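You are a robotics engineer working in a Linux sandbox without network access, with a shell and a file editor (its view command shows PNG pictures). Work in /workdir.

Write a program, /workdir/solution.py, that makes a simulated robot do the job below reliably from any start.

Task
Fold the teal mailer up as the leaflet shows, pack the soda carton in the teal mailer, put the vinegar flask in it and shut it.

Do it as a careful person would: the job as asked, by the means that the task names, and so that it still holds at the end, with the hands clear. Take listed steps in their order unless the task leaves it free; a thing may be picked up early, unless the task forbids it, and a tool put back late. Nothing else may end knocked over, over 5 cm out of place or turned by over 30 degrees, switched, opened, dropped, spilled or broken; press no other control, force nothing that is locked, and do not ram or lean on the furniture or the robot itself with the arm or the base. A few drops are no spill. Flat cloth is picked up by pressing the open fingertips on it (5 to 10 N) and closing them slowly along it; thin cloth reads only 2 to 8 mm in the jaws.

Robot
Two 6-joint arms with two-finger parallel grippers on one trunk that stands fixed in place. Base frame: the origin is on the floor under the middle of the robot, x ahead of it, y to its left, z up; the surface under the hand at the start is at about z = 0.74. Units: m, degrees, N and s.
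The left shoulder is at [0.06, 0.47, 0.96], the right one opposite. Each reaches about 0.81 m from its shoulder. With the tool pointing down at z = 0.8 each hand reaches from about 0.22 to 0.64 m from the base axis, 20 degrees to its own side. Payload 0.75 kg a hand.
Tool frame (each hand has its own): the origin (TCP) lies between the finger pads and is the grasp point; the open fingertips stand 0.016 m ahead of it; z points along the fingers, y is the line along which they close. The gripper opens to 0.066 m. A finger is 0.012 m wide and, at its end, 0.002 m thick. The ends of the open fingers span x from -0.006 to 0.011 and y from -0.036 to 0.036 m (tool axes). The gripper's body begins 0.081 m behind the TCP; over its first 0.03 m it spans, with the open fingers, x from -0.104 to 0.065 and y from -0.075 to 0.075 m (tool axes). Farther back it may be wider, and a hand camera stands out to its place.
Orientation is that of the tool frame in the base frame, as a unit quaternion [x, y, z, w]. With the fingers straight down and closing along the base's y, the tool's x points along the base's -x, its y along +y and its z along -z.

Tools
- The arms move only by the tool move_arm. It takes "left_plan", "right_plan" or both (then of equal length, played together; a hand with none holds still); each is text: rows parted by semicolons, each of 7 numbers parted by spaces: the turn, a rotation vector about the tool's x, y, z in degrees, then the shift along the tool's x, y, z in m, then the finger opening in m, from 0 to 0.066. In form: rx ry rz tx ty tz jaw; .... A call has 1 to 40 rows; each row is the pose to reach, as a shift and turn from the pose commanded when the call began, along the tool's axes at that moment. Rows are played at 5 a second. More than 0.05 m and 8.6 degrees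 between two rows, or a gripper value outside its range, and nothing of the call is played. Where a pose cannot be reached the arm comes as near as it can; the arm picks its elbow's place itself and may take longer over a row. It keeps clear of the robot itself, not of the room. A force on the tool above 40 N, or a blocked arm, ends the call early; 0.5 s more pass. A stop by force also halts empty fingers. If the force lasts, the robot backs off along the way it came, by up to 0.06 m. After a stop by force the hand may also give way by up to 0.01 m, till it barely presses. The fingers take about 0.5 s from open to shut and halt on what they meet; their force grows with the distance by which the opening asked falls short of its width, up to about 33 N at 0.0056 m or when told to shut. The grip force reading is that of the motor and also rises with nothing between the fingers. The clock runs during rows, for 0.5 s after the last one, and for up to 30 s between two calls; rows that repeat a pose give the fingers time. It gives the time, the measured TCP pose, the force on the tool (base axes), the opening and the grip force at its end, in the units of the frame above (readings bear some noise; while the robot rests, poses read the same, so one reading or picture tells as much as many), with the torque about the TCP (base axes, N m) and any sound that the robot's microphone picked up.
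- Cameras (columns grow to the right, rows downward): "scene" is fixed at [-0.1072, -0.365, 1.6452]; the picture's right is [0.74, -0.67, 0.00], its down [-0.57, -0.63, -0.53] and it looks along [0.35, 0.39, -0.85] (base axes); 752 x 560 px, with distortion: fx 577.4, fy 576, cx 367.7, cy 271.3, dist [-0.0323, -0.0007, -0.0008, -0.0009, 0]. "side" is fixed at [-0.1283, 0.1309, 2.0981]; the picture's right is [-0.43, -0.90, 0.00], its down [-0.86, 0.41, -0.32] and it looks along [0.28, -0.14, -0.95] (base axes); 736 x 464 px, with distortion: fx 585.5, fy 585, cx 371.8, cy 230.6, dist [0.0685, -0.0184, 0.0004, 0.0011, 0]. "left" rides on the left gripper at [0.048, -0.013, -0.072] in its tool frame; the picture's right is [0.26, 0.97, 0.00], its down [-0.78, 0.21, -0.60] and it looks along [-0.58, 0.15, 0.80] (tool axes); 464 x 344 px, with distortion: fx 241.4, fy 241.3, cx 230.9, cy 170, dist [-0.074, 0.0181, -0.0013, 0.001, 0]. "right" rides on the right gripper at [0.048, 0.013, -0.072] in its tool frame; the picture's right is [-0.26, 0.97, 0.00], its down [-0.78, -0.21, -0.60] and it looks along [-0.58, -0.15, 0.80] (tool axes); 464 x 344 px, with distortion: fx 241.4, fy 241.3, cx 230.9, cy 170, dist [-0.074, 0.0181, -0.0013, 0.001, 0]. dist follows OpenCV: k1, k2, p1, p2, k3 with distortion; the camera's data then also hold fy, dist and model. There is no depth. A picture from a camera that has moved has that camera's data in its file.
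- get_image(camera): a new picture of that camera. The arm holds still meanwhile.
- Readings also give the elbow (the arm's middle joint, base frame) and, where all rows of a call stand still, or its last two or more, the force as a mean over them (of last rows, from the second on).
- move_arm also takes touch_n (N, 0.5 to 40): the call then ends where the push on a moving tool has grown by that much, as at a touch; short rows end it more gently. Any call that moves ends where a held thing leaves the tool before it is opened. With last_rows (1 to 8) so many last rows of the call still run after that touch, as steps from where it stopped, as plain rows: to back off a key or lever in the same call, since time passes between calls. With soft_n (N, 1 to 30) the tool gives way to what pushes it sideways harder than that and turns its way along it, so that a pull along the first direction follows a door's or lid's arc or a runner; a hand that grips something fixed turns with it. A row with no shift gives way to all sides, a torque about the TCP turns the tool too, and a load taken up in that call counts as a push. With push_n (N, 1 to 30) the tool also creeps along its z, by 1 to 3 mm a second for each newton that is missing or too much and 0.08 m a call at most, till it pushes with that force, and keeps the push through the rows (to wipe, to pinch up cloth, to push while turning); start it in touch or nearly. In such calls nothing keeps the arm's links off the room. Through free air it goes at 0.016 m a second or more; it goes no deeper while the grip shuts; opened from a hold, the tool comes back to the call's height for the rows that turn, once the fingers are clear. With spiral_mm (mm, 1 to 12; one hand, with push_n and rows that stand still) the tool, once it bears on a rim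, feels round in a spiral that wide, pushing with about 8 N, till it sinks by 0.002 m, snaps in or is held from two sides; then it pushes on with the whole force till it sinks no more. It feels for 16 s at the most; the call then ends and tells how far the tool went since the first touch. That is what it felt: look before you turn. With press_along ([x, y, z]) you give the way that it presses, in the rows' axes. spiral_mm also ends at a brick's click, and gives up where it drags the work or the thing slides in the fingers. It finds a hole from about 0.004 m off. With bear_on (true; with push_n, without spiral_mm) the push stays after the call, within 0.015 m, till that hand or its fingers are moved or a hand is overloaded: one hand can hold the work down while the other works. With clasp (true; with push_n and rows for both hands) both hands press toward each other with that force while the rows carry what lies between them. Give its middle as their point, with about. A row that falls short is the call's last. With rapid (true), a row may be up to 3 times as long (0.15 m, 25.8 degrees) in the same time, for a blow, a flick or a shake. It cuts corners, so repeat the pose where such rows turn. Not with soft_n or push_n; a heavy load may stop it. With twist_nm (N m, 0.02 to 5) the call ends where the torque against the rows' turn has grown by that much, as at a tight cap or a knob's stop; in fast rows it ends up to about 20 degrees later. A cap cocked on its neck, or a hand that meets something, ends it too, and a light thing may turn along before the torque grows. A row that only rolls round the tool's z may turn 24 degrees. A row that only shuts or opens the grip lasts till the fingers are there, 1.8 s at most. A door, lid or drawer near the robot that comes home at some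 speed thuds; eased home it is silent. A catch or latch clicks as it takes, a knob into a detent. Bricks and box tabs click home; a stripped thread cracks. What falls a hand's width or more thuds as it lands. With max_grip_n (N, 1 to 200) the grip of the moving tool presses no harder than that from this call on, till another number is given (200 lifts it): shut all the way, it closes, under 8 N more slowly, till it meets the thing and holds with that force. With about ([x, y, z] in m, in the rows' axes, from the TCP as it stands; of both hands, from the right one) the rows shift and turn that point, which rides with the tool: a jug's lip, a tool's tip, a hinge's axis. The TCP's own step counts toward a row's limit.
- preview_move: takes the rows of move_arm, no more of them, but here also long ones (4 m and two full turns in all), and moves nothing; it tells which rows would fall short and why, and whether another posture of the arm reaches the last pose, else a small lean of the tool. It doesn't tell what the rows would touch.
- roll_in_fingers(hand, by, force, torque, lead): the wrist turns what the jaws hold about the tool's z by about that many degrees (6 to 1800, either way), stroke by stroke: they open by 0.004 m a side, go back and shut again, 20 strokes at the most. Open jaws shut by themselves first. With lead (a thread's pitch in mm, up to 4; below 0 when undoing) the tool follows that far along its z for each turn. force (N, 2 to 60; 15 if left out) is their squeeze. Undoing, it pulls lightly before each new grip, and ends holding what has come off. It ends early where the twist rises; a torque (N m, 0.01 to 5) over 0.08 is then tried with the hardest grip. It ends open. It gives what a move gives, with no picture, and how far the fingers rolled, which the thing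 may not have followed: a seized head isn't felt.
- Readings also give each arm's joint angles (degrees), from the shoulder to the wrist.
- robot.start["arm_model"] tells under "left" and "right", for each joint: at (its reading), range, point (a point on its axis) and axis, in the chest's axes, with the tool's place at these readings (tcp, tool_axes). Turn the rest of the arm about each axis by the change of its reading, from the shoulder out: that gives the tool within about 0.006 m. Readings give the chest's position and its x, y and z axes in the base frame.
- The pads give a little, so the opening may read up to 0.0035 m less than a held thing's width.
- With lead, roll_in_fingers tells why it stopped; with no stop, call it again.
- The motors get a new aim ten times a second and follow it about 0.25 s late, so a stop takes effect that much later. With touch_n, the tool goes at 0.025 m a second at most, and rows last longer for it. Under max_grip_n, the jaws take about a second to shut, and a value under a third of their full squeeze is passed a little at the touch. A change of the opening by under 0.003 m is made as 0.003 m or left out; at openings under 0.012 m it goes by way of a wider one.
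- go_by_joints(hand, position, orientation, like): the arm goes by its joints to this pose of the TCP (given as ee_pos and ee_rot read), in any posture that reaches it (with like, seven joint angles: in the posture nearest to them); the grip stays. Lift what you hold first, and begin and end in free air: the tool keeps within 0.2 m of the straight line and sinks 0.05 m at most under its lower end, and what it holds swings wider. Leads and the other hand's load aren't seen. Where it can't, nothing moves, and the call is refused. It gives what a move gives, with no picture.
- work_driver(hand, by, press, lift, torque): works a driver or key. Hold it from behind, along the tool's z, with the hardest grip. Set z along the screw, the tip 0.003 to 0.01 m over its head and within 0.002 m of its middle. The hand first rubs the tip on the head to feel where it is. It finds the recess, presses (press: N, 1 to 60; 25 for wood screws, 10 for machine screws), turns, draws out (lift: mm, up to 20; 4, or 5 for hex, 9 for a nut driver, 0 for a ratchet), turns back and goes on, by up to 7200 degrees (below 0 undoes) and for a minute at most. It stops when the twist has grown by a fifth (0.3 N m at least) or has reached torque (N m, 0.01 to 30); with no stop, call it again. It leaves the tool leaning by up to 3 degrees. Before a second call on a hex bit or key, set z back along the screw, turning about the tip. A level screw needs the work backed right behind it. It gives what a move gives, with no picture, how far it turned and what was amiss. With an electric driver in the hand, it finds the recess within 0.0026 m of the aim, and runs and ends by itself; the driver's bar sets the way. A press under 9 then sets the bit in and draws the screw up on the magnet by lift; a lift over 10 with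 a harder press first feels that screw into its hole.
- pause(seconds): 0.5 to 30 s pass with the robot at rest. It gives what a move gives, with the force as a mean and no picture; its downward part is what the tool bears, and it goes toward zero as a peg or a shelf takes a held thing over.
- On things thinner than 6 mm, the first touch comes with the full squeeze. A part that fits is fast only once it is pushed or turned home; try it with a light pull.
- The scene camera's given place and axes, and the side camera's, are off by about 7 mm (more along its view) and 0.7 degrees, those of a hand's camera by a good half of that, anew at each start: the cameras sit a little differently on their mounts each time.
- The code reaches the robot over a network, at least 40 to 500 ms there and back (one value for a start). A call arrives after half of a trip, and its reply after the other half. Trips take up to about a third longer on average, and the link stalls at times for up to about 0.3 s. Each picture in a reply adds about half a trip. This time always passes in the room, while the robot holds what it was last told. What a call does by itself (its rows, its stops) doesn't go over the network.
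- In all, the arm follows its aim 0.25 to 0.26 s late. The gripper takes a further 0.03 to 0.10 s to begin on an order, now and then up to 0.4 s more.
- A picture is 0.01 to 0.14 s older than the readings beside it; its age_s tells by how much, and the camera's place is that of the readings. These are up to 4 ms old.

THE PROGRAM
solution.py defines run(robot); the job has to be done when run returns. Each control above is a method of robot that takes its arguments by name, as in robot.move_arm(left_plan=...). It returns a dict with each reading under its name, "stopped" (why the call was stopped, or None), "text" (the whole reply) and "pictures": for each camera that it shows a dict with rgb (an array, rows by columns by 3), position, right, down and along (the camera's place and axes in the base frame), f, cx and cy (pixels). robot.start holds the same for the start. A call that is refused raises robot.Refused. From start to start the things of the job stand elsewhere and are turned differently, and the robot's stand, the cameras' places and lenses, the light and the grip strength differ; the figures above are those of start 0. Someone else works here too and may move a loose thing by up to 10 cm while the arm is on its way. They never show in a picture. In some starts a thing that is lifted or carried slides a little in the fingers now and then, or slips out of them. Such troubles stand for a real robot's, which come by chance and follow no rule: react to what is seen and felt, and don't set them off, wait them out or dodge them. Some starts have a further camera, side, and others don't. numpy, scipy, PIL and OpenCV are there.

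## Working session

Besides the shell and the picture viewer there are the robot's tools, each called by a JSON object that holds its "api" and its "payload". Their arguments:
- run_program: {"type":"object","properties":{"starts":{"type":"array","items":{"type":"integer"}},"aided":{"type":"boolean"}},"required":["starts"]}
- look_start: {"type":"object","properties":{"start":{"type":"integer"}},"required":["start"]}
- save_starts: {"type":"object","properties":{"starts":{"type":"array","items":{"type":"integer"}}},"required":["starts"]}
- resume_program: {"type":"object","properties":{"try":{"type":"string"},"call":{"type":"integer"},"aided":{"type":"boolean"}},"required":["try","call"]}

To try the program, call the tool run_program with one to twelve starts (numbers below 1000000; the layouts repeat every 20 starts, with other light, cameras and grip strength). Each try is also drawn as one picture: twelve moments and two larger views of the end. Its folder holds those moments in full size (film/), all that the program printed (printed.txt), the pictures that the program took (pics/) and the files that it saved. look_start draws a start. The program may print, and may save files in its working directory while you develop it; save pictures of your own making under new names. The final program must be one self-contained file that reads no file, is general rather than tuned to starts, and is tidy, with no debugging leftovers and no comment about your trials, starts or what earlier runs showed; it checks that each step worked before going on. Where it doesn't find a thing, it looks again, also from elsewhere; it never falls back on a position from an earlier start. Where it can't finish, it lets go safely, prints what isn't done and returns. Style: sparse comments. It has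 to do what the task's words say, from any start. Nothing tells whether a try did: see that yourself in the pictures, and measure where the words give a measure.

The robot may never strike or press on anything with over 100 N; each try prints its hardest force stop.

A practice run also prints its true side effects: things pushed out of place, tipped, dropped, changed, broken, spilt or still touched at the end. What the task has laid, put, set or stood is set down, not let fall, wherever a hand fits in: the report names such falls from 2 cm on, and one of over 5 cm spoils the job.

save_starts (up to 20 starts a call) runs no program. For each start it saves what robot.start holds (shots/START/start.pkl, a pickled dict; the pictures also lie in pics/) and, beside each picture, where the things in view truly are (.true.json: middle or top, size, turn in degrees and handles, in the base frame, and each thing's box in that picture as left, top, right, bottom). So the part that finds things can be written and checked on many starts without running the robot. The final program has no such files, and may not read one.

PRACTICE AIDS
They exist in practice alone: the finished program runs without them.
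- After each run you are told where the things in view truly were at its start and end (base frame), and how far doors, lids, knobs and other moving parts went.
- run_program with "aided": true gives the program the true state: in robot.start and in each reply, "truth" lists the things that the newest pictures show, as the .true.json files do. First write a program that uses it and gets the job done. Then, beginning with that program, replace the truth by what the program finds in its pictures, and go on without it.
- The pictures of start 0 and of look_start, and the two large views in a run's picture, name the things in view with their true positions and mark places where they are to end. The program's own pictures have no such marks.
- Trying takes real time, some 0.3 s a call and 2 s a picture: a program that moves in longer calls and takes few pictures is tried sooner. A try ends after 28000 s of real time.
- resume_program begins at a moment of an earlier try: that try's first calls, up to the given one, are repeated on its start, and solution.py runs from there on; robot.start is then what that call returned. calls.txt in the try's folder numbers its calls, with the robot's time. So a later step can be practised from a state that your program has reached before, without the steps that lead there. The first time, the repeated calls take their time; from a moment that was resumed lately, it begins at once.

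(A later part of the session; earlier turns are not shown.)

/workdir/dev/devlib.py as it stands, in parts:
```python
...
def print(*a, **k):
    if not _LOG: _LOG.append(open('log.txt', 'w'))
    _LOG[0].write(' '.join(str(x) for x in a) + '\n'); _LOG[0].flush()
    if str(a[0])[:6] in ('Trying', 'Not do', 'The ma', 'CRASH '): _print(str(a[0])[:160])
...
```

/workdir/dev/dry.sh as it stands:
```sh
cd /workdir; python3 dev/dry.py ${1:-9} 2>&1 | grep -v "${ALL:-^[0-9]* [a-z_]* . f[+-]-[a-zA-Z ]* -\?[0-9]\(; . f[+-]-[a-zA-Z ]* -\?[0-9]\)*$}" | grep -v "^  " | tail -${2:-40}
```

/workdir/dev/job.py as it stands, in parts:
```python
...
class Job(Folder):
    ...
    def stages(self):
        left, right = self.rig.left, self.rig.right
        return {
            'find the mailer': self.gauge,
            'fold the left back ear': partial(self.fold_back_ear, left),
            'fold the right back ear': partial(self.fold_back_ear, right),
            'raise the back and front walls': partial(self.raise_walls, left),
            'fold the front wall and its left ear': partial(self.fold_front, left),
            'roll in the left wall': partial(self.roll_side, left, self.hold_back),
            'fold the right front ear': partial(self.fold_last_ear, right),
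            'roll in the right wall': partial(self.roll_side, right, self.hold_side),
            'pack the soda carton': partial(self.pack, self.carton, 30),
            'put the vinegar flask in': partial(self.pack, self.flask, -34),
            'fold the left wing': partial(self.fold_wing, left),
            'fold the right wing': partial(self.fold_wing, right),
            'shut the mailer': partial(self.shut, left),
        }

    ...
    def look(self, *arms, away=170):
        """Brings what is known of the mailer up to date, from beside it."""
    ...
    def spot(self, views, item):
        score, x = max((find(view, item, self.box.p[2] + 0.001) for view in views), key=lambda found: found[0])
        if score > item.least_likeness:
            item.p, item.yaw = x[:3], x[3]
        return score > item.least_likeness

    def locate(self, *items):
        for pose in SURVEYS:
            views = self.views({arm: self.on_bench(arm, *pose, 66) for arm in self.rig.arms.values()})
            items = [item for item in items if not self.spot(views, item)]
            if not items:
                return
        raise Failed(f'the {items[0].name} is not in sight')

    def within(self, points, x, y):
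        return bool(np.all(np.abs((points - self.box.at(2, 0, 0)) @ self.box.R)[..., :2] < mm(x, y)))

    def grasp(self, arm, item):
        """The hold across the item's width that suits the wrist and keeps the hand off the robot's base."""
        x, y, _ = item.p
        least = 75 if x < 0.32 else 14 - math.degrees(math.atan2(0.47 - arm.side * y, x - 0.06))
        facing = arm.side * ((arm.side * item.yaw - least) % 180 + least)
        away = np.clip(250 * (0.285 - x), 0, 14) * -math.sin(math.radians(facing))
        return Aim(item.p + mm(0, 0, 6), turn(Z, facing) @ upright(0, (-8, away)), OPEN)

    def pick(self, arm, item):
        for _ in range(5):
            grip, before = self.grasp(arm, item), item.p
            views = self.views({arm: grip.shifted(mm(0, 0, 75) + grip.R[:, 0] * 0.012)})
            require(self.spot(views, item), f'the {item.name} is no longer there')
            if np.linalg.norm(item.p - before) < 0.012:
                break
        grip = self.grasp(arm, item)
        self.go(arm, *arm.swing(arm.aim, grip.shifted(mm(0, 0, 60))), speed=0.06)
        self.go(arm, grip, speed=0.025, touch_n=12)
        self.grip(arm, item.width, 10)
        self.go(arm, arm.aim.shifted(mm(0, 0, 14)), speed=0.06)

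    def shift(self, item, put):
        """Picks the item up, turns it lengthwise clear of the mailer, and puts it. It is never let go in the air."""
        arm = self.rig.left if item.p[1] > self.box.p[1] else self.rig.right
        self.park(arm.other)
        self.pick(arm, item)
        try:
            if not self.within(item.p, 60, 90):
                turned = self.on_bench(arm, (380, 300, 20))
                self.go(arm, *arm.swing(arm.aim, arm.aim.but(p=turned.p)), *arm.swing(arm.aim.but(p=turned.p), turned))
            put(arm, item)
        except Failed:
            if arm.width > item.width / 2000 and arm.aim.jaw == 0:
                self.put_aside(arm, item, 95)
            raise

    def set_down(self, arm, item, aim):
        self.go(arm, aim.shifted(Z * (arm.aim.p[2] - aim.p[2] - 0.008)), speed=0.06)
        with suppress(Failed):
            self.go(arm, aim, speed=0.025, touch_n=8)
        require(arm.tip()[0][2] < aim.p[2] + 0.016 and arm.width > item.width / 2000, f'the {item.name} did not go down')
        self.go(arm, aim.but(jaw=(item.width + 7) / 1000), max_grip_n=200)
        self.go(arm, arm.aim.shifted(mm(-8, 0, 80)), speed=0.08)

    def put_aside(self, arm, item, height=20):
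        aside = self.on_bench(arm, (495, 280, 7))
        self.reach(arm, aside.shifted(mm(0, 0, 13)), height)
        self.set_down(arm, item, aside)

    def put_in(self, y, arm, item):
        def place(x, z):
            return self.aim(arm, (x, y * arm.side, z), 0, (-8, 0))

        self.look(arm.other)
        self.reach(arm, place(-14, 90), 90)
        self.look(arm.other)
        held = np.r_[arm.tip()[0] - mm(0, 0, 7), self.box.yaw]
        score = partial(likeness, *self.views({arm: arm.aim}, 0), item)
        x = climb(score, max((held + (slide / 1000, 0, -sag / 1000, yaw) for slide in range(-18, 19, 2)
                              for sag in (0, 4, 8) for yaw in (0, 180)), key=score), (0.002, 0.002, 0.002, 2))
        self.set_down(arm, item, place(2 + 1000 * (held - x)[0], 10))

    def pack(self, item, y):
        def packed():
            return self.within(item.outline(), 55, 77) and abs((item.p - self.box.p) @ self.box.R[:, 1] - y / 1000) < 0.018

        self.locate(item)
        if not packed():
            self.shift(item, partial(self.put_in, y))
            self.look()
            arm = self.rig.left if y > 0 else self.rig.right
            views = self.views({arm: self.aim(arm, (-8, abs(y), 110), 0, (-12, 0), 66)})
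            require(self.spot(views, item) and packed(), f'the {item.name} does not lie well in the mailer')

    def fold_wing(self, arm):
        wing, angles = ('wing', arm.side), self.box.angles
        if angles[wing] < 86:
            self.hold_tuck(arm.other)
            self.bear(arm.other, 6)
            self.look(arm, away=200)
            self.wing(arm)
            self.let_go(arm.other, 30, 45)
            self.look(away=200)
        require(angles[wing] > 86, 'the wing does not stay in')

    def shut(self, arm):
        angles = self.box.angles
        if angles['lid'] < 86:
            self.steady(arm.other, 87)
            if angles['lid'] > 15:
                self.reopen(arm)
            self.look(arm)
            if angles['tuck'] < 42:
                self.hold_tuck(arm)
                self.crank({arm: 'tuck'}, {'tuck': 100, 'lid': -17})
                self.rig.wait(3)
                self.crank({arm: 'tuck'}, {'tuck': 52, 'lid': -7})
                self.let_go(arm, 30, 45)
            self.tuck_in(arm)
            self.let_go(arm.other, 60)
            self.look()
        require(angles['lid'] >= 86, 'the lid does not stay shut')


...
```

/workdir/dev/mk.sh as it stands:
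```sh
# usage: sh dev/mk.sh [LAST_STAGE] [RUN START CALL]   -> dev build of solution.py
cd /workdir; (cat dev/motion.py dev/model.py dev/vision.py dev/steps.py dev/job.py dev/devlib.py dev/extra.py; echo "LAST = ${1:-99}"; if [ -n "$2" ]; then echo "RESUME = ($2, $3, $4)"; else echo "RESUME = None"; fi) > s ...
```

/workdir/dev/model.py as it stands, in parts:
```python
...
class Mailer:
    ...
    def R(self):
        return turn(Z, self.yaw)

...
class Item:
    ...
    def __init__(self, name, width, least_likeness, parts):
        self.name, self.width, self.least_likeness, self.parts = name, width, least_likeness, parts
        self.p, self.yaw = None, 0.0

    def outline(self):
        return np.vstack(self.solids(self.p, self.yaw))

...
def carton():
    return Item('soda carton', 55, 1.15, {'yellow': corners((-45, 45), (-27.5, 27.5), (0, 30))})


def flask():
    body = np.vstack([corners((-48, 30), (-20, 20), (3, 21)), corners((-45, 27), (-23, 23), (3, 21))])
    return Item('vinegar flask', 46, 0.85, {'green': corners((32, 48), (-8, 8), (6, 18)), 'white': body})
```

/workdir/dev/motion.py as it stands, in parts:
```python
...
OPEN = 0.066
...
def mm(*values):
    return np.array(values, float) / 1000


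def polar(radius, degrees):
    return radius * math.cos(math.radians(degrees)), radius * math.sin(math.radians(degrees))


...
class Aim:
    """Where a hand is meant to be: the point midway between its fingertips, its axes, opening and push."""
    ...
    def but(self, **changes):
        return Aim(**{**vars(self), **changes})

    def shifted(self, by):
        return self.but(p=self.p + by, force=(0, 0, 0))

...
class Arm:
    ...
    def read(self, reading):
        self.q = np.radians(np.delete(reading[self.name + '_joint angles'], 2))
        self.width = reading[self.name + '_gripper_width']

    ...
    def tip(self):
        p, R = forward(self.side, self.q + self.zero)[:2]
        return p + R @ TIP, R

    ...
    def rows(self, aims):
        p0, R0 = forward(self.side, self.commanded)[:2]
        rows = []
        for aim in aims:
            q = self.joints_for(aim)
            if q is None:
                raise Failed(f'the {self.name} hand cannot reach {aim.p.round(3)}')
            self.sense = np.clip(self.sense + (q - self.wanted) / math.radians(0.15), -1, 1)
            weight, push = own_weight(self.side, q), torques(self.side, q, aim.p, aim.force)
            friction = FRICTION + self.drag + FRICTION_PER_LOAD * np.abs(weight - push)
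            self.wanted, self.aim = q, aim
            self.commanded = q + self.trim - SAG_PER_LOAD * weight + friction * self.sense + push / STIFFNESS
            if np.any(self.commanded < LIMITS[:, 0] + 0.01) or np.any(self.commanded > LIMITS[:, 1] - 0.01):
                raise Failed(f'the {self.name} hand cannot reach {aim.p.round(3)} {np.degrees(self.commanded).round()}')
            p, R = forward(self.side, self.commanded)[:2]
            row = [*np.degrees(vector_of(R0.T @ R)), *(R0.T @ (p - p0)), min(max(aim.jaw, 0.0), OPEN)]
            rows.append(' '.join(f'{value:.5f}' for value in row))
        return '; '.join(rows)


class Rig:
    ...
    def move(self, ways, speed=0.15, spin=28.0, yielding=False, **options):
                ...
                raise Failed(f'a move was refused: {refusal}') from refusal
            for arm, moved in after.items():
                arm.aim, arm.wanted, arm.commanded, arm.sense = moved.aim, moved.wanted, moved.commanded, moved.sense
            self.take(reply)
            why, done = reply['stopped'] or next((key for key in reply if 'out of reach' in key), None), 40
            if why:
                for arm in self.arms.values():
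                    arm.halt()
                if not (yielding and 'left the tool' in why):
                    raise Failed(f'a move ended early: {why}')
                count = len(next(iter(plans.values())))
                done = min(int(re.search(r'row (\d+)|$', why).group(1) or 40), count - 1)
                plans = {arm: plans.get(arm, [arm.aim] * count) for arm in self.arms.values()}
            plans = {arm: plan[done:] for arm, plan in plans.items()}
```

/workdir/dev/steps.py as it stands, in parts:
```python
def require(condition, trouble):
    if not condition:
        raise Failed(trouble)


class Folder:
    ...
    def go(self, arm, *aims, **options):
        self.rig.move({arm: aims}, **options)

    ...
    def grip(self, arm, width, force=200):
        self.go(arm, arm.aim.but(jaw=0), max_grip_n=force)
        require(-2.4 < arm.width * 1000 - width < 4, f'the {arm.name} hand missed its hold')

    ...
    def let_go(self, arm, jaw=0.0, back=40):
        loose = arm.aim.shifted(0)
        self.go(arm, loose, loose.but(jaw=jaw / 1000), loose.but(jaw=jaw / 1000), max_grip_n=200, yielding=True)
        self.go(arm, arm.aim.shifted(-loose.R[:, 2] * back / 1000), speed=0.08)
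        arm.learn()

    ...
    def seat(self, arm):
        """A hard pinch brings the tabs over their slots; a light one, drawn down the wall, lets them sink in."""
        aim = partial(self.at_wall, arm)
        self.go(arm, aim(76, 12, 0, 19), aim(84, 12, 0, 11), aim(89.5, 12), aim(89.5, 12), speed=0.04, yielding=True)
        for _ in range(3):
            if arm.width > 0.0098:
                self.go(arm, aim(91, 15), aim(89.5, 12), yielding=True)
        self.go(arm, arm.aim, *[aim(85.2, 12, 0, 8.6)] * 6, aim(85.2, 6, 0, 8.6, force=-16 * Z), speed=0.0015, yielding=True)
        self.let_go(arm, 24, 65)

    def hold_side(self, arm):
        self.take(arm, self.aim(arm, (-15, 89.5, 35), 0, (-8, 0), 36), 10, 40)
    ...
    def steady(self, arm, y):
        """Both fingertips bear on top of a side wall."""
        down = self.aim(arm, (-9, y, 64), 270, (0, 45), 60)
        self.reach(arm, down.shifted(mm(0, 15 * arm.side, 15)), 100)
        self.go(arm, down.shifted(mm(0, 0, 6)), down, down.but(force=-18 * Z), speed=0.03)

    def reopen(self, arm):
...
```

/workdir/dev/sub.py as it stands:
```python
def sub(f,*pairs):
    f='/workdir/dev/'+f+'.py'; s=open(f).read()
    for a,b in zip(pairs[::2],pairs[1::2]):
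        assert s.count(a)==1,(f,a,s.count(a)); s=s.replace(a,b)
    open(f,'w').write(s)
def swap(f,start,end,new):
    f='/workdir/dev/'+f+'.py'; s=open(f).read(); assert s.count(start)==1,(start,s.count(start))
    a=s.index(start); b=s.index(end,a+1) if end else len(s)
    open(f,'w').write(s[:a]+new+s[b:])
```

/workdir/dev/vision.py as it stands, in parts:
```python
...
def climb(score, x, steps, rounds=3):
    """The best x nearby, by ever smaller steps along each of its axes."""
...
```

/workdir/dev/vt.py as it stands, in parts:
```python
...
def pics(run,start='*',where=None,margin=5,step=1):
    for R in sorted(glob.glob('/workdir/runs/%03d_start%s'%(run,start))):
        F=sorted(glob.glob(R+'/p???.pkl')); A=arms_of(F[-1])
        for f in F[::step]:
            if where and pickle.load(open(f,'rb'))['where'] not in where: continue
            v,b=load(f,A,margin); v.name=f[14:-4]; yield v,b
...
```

```bash
cd /workdir; cat > /tmp/e.py <<'E'
exec(open('dev/sub.py').read())
sub('dev/motion.py', """                if not (yielding and 'left the tool' in why):
                    raise""", """                if not (yielding and 'left the tool' in why):
                    for arm in self.arms.values():
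                        arm.aim = Aim(*arm.tip(), arm.aim.jaw)
                    raise""",
 " {np.degrees(self.commanded).round()}')", "')")
sub('dev/steps.py', "self.go(arm, arm.aim.shifted(-loose.R[:, 2] * back / 1000), speed=0.08)", "self.go(arm, arm.aim.shifted(-loose.R[:, 2] * back / 1000), speed=0.08, yielding=True)",
"""        down = self.aim(arm, (-9, y, 64), 270, (0, 45), 60)
""", """        down = aim = self.aim(arm, (-9, y, 64), 270, (0, 45), 60)
""",
"""        self.go(arm, down.shifted(mm(0, 0, 6)), down, down.but(force=-18 * Z), speed=0.03)
""", """        for _ in range(3):
            self.go(arm, aim.shifted(mm(0, 0, 6)), aim, aim.but(force=-18 * Z), speed=0.03)
            off = (arm.tip()[0] - down.p) @ self.box.R[:, 1]
            if abs(off) < 0.0018:
                break
            aim = aim.shifted(-0.7 * off * Y)
""")
sub('dev/job.py', "self.steady(arm.other, 87)", "self.steady(arm.other, 89)",
"""        grip = self.grasp(arm, item)
        self.go(arm, *arm.swing""", """        grip = self.grasp(arm, item).but(jaw=(item.width + 9) / 1000 if self.within(item.p, 60, 90) else OPEN)
        self.go(arm, *arm.swing""",
"""        self.grip(arm, item.width, 10)
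""", """        self.grip(arm, item.width, 10)
        item.reversed = grip.R[:2, 0] @ polar(1, item.yaw) < 0
""",
"if arm.width > item.width / 2000 and arm.aim.jaw == 0:\n                self.put_aside(arm, item, 95)", "if item.held_by(arm):\n                self.put_aside(arm, item, 110)",
"and arm.width > item.width / 2000, f'the", "and item.held_by(arm), f'the",
"""self.box.yaw]
        score = partial(likeness, *self.views({arm: arm.aim}, 0), item)
        x = climb(score, max((held + (slide / 1000, 0, -sag / 1000, yaw) for slide in range(-18, 19, 2)
                              for sag in (0, 4, 8) for yaw in (0, 180)), key=score), (0.002, 0.002, 0.002, 2))
""", """self.box.yaw + 180 * item.reversed]
        score = partial(likeness, *self.views({arm: arm.aim}, 0), item)
        slides = sorted((held + mm(along, 0, -sag, 0) for along in range(-18, 19, 2) for sag in (-3, 0, 4, 8)), key=score)
        x = max((climb(score, x, (0.002, 0.002, 0.002, 2)) for x in [held, *slides[-4:]]), key=score)
""")
swap('dev/job.py', "    def pack(self, item, y):", "    def fold_wing(self, arm):", '''    def pack(self, item, arm, y):
        def packed():
            views = self.views({arm: self.aim(arm, (-8, abs(y), 110), 0, (-12, 0), 66)})
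            return (self.spot(views, item) and self.within(item.outline(), 55, 77)
                    and abs((item.p - self.box.p) @ self.box.R[:, 1] - y / 1000) < 0.018)

        self.locate(item)
        if not (self.within(item.p, 70, 110) and packed()):
            self.shift(item, partial(self.put_in, y))
            self.look()
            require(packed(), f'the {item.name} does not lie well in the mailer')

''')
sub('dev/job.py', "partial(self.pack, self.carton, 30)", "partial(self.pack, self.carton, left, 30)", "partial(self.pack, self.flask, -34)", "partial(self.pack, self.flask, right, -34)")
sub('dev/model.py', """        self.p, self.yaw = None, 0.0
""", """        self.p, self.yaw, self.reversed = None, 0.0, False

    def held_by(self, arm):
        return arm.aim.jaw == 0 and arm.width * 1000 > self.width - 5
""")
E
cat dev/sub.py; python3 /tmp/e.py; grep -n "def pack" -A16 dev/job.py; sh dev/mk.sh; cat dev/dry.py; sh dev/dry.sh 9 14
```

```text
def sub(f,*pairs):
    f='/workdir/dev/'+f+'.py'; s=open(f).read()
    for a,b in zip(pairs[::2],pairs[1::2]):
        assert s.count(a)==1,(f,a,s.count(a)); s=s.replace(a,b)
    open(f,'w').write(s)
def swap(f,start,end,new):
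    f='/workdir/dev/'+f+'.py'; s=open(f).read(); assert s.count(start)==1,(start,s.count(start))
    a=s.index(start); b=s.index(end,a+1) if end else len(s)
    open(f,'w').write(s[:a]+new+s[b:])
321:    def pack(self, item, y):
322:        def packed():
323-            return self.within(item.outline(), 55, 77) and abs((item.p - self.box.p) @ self.box.R[:, 1] - y / 1000) < 0.018
324-
325-        self.locate(item)
326-        if not packed():
327-            self.shift(item, partial(self.put_in, y))
328-            self.look()
329-            arm = self.rig.left if y > 0 else self.rig.right
330-            views = self.views({arm: self.aim(arm, (-8, abs(y), 110), 0, (-12, 0), 66)})
331-            require(self.spot(views, item) and packed(), f'the {item.name} does not lie well in the mailer')
332-
333-    def fold_wing(self, arm):
334-        wing, angles = ('wing', arm.side), self.box.angles
335-        if angles[wing] < 86:
336-            self.hold_tuck(arm.other)
337-            self.bear(arm.other, 6)
338-            self.look(arm, away=200)
import sys, pickle, importlib.util, os, json, glob
import numpy as np, cv2
sys.path.insert(0,'/workdir/dev'); import check
from scipy.spatial.transform import Rotation
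spec=importlib.util.spec_from_file_location('solution','/workdir/solution.py'); S=importlib.util.module_from_spec(spec); spec.loader.exec_module(S)
rigs=[]; oi=S.Rig.__init__
def ni(self,*a): oi(self,*a); rigs.append(self)
S.Rig.__init__=ni
played={}; orows=S.Arm.rows
def nrows(self,aims): played[self.name]=aims; return orows(self,aims)
S.Arm.rows=nrows
DRAW=[int(x) for x in os.environ.get('DRAW','').split(',') if x]; ims=[]; told={}
class Fake:
    fake=1
    def __init__(s,n):
        s.start=pickle.load(open(f'/workdir/shots/{n}/start.pkl','rb')); s.start.pop('arm_model'); s.t=0
        s.start['truth']=[t for f in glob.glob(f'/workdir/shots/{n}/pics/*.true.json') for t in json.load(open(f))['things']]
    def move_arm(s,**k):
        r=dict(s.start); r.pop('truth'); rig=rigs[0]; spy=rig.robot; spy.box=spy.job.box; n=0
        for key,v in k.items():
            if key.endswith('_plan'):
                A=np.array([[float(x) for x in row.split()] for row in ('0 0 0 0 0 0 0;'+v).split(';')]); R=Rotation.from_rotvec(A[:,:3],degrees=True)
                assert np.degrees((R[:-1].inv()*R[1:]).magnitude()).max()<8.6 and np.linalg.norm(np.diff(A[:,3:6],axis=0),axis=1).max()<0.05, f'row too long {key} {np.degrees((R[:-1].inv()*R[1:]).magnitude())} {np.linalg.norm(np.diff(A[:,3:6],axis=0),axis=1)*1000}'
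                n=len(A)-1
        for h,a in rig.arms.items():
            if h+'_plan' in k:
                Q=np.degrees([a.joints_for(x) for x in played[h]]); mg=np.minimum(Q-np.degrees(S.LIMITS[:,0]),np.degrees(S.LIMITS[:,1])-Q).min(0)
                if Q[:,4].min()<17 or mg.min()<6 or Q[:,2].min()<35: print(spy.n+1,where(),h,'JOINTS q5min %.0f q3min %.0f margins'%(Q[:,4].min(),Q[:,2].min()),mg.round())
        if n and not os.environ.get('NOCHECK'):
            worst={}; free=any(t.name in ('reach','views','shift') for t in traceback.extract_stack())
            for i in sorted({*range(n-1,-1,-2)}):
                aims={h:(played[h][i] if h+'_plan' in k else a.aim) for h,a in rig.arms.items()}
                for key,d in check.clearances(S,aims,spy.box if i==n-1 or free else None).items(): worst[key]=min(worst.get(key,999),d)
            lim=lambda key: 2 if key[1][0]=='f' and key[2] not in ('plate',) and key[2][:5]!='right' else 20 if key[2][:5]=='right' else 10
            w={key:round(d) for key,d in worst.items() if d<lim(key) and key[2]!='base'}
            new={key:d for key,d in w.items() if told.get(key)!=d}; told.clear(); told.update(w)
            if new: print(spy.n+1,where(),'; '.join(f'{a[0]} {b}-{c} {d}' for (a,b,c),d in new.items()))
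        if spy.n+1 in DRAW: ims.append(check.draw(S,{h:a.aim for h,a in rig.arms.items()},spy.box))
        s.t+=k.get('seconds') or n*0.2+0.9; r['time']=s.t
        for a in rig.arms.values():
            aim=played[a.name][-1] if a.name+'_plan' in k else a.aim; r[a.name+'_joint angles']=np.insert(np.degrees(a.joints_for(aim)),2,0); r[a.name+'_gripper_width']=aim.jaw
        return r
    pause=move_arm
    def get_image(s,**k): return {}
def patch(job,spy):
    def views(aims,height=100,margin=5): job.rig.move({arm: arm.over(aim, job.box.at(0, 0, height)[2]) + [aim] for arm, aim in aims.items()}); return [0]*len(aims)
    def spot(views,item):
        t=spy.truth[item.name]
        if item.p is None: item.p,item.yaw=np.array([*t['centre'][:2],0.749]),t['yaw']
        return True
    sd=job.set_down
    def set_down(arm,item,aim): sd(arm,item,aim); item.p,item.yaw=aim.p-[0,0,0.007],0
    job.set_down=set_down; S.likeness=lambda v,i,x:-abs(x[0]-job.box.p[0]+0.014)
    job.views=views; job.spot=spot; S.require=lambda *a:None; S.track=lambda v,b,*a:b; S.agreement=lambda *a:(99,1); S.overlap=lambda *a:1e9
    S.search=S.calibrate=lambda *a:spy.true.folded({})
S.patch=patch
import traceback
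def where(): return '/'.join([t.name for t in traceback.extract_stack() if t.name not in ('move','go','wait','call','move_arm','where','views','logged','reach','take')][-1:])
os.makedirs('/tmp/dry',exist_ok=True); os.chdir('/tmp/dry')
f=Fake(int(sys.argv[1]) if len(sys.argv)>1 else 9)
try: S.run(f)
finally:
    if ims: cv2.imwrite('/tmp/d.png',np.vstack(ims))
print('dry ok',round(f.t),'s',rigs[0].robot.n,'calls')
48 take_back left JOINTS q5min 76 q3min 34 margins [134.   9.  21. 161.  28. 133.]
91 pin r rail-back earR 9
95 front_wall l rail-right rail 19; l f+-front 2; l f--front 2
143 steady l rail-wingL 4; l f+-outerL 2; l f+-topL -1; l f+-innerL -1; l f--outerL 2; l f--topL -1; l f--innerL -1
201 steady r rail-wingR 7; r f+-outerR 2; r f+-topR -1; r f+-innerR -1; r f--outerR 2; r f--topR -1; r f--innerR -1
278 crank left JOINTS q5min 16 q3min 61 margins [115.  34.  48.  37.  55. 105.]
The mailer is folded, packed and shut.
dry ok 972 s 291 callsTraceback (most recent call last):
  File "/tmp/e.py", line 2, in <module>
    sub('dev/motion.py', """                if not (yielding and 'left the tool' in why):
    ~~~^^^^^^^^^^^^^^^^^^^^^^^^^^^^^^^^^^^^^^^^^^^^^^^^^^^^^^^^^^^^^^^^^^^^^^^^^^^^^^^^^^
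                        raise""", """                if not (yielding and 'left the tool' in why):
                        ^^^^^^^^^^^^^^^^^^^^^^^^^^^^^^^^^^^^^^^^^^^^^^^^^^^^^^^^^^^^^^^^^^^^^^^^^^
    ...<2 lines>...
                        raise""",
                        ^^^^^^^^^
     " {np.degrees(self.commanded).round()}')", "')")
     ^^^^^^^^^^^^^^^^^^^^^^^^^^^^^^^^^^^^^^^^^^^^^^^^
  File "<string>", line 2, in sub
FileNotFoundError: [Errno 2] No such file or directory: '/workdir/dev/dev/motion.py.py'
```

```bash
cd /workdir; sed -i -E "s#(sub|swap)\('dev/([a-z]+)\.py'#\1('\2'#" /tmp/e.py; python3 /tmp/e.py && sh dev/mk.sh && sh dev/dry.sh 9 6
cat > dev/ht.py <<'E'
exec(open('/workdir/dev/vt.py').read())
for run in map(int,sys.argv[1:]):
  for v,b in pics(run,'*',('put_in',)):
    st=v.d['state']; arm=v.arm; it=carton() if arm.side>0 else flask()
    t=st['truth'][it.name]; box=st['box']; score=partial(likeness,v,it); out=[]
    h0=np.r_[arm.tip()[0]-mm(0,0,7),box['yaw']+180*(abs(t['yaw'])>90)]
    for d in (-9,0,9):
        held=h0+mm(d,0,0,0)
        slides = sorted((held + mm(along, 0, -sag, 0) for along in range(-18, 19, 2) for sag in (-3, 0, 4, 8)), key=score)
        x = max((climb(score, x, (0.002, 0.002, 0.002, 2)) for x in [held, *slides[-4:]]), key=score)
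        out.append('%5.1f,%4.1f,%5.1f %.2f'%(*(x-h0)[:3]*1000,score(x)))
    true=np.array(t['centre'])+box['p']-b.p
    print(v.name[:-5].ljust(12),it.name[:4],*out,'true %.1f'%((true-h0[:3])[0]*1000),sep=' | ')
E
python3 dev/ht.py 54 56
```

```text
95 front_wall l rail-right rail 19; l f+-front 2; l f--front 2
143 steady l rail-wingL 4; l f+-outerL 2; l f+-topL -1; l f+-innerL -1; l f--outerL 2; l f--topL -1; l f--innerL -1
201 steady r rail-wingR 7; r f+-outerR 2; r f+-topR -1; r f+-innerR -1; r f--outerR 2; r f--topR -1; r f--innerR -1
278 crank left JOINTS q5min 16 q3min 61 margins [115.  34.  48.  37.  55. 105.]
The mailer is folded, packed and shut.
dry ok 972 s 291 calls
054_start1   | soda |  -1.0, 0.0,  0.0 1.10 |  -1.0, 0.0,  0.0 1.10 |  -1.0, 0.0,  0.0 1.10 | true -0.3
054_start1   | vine |   2.0, 1.0,  2.0 1.18 |   2.0, 1.0,  2.0 1.18 |   2.0, 1.0,  2.0 1.18 | true 1.2
054_start10  | soda |  -1.5,-0.5, -2.5 1.28 |  -1.5,-0.5, -2.5 1.28 |  -1.5,-0.5, -2.5 1.28 | true 0.6
054_start10  | vine |   0.0,-1.0, -0.5 1.34 |   0.0,-1.0, -0.5 1.34 |   0.0,-1.0, -0.5 1.34 | true 1.7
054_start2   | soda |   0.5, 0.0, -1.0 1.25 |   0.5, 0.0, -1.0 1.25 |   0.5, 0.0, -1.0 1.25 | true 0.9
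054_start2   | vine |   0.0,-0.5, -0.5 1.37 |   0.0,-0.5, -0.5 1.37 |   0.0,-0.5, -0.5 1.37 | true 0.9
054_start3   | soda |   0.5,-0.5,  0.5 1.09 |   0.5,-0.5,  0.5 1.09 |   0.5,-0.5,  0.5 1.09 | true 1.4
054_start3   | vine |   2.5, 0.0,  4.0 1.18 |   2.5, 0.0,  4.0 1.18 |   2.5, 0.0,  4.0 1.18 | true 2.7
054_start4   | soda |  -1.0, 0.0, -2.5 1.10 |  -1.5, 1.0, -1.0 1.12 |  -1.5, 1.0, -1.0 1.12 | true 0.3
054_start4   | vine |  -5.0,-0.5,  0.0 0.99 |  -5.0,-0.5,  0.0 0.99 |  -5.0,-0.5,  0.0 0.99 | true -1.0
054_start7   | soda |   1.5, 0.0, -0.5 1.02 |   1.5, 0.0, -0.5 1.02 |   1.5, 0.0, -0.5 1.02 | true 3.0
054_start7   | vine |  -2.0, 0.0,  1.0 1.26 |  -2.0, 0.0,  1.0 1.26 |  -2.0, 0.0,  1.0 1.26 | true -2.0
056_start11  | soda |  -0.5,-1.0, -1.0 1.24 |  -0.5, 0.5,  0.0 1.16 |  -0.5,-1.0, -1.0 1.24 | true 1.6
056_start11  | vine |   1.0,-2.0,  1.5 1.24 |   1.0,-2.0,  1.5 1.24 |   1.0,-2.0,  1.5 1.24 | true 2.3
056_start13  | soda |   2.5, 0.0,  2.0 1.16 |   2.0,-0.5,  1.5 1.14 |   2.5, 0.0,  2.0 1.16 | true 6.8
056_start13  | vine |  -1.5,-0.5, -1.0 1.11 |  -1.5,-0.5, -1.0 1.11 |  -1.5,-0.5, -1.0 1.11 | true 2.1
056_start13  | vine |  -2.0,-0.5, -1.5 1.11 |  -1.0,-0.5, -0.5 1.12 |  -2.0,-0.5, -1.5 1.11 | true 2.9
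056_start15  | soda |  -1.0, 0.0, -2.0 1.18 |  -1.0,-0.0, -2.0 1.18 |  -1.0, 0.0, -2.0 1.18 | true 0.2
056_start15  | vine |   0.5,-0.5, -0.5 1.09 |   0.5,-0.5, -0.5 1.09 |   0.5,-0.5, -0.5 1.09 | true 4.4
056_start5   | soda |   1.0, 0.0, -2.5 1.26 |   1.0,-0.0, -2.5 1.26 |   1.0,-0.0, -2.5 1.26 | true 2.7
056_start5   | vine |   2.0, 0.0,  3.0 1.15 |   2.0, 0.0,  3.0 1.15 |   2.0, 0.0,  3.0 1.15 | true 4.3
056_start6   | soda |  -1.5, 0.0, -1.5 1.11 |  -1.5, 0.0, -1.5 1.11 |  -1.5, 0.0, -1.5 1.11 | true 1.1
056_start6   | vine |  -3.0, 0.5, -0.5 1.32 |  -3.0, 0.5, -0.5 1.32 |  -3.0, 0.5, -0.5 1.32 | true -2.2
056_start8   | soda |  -0.5, 0.0, -0.5 1.10 |  -0.5, 0.0, -0.5 1.10 |  -0.5, 0.0, -0.5 1.10 | true 2.1
056_start8   | vine |  -1.0,-0.5, -0.5 0.98 |  -1.0,-0.5, -0.5 0.98 |  -1.0,-0.5, -0.5 0.98 | true 4.1
```

```bash
cd /workdir; tail -2 solution.py
```

```text
LAST = 99
RESUME = None
```

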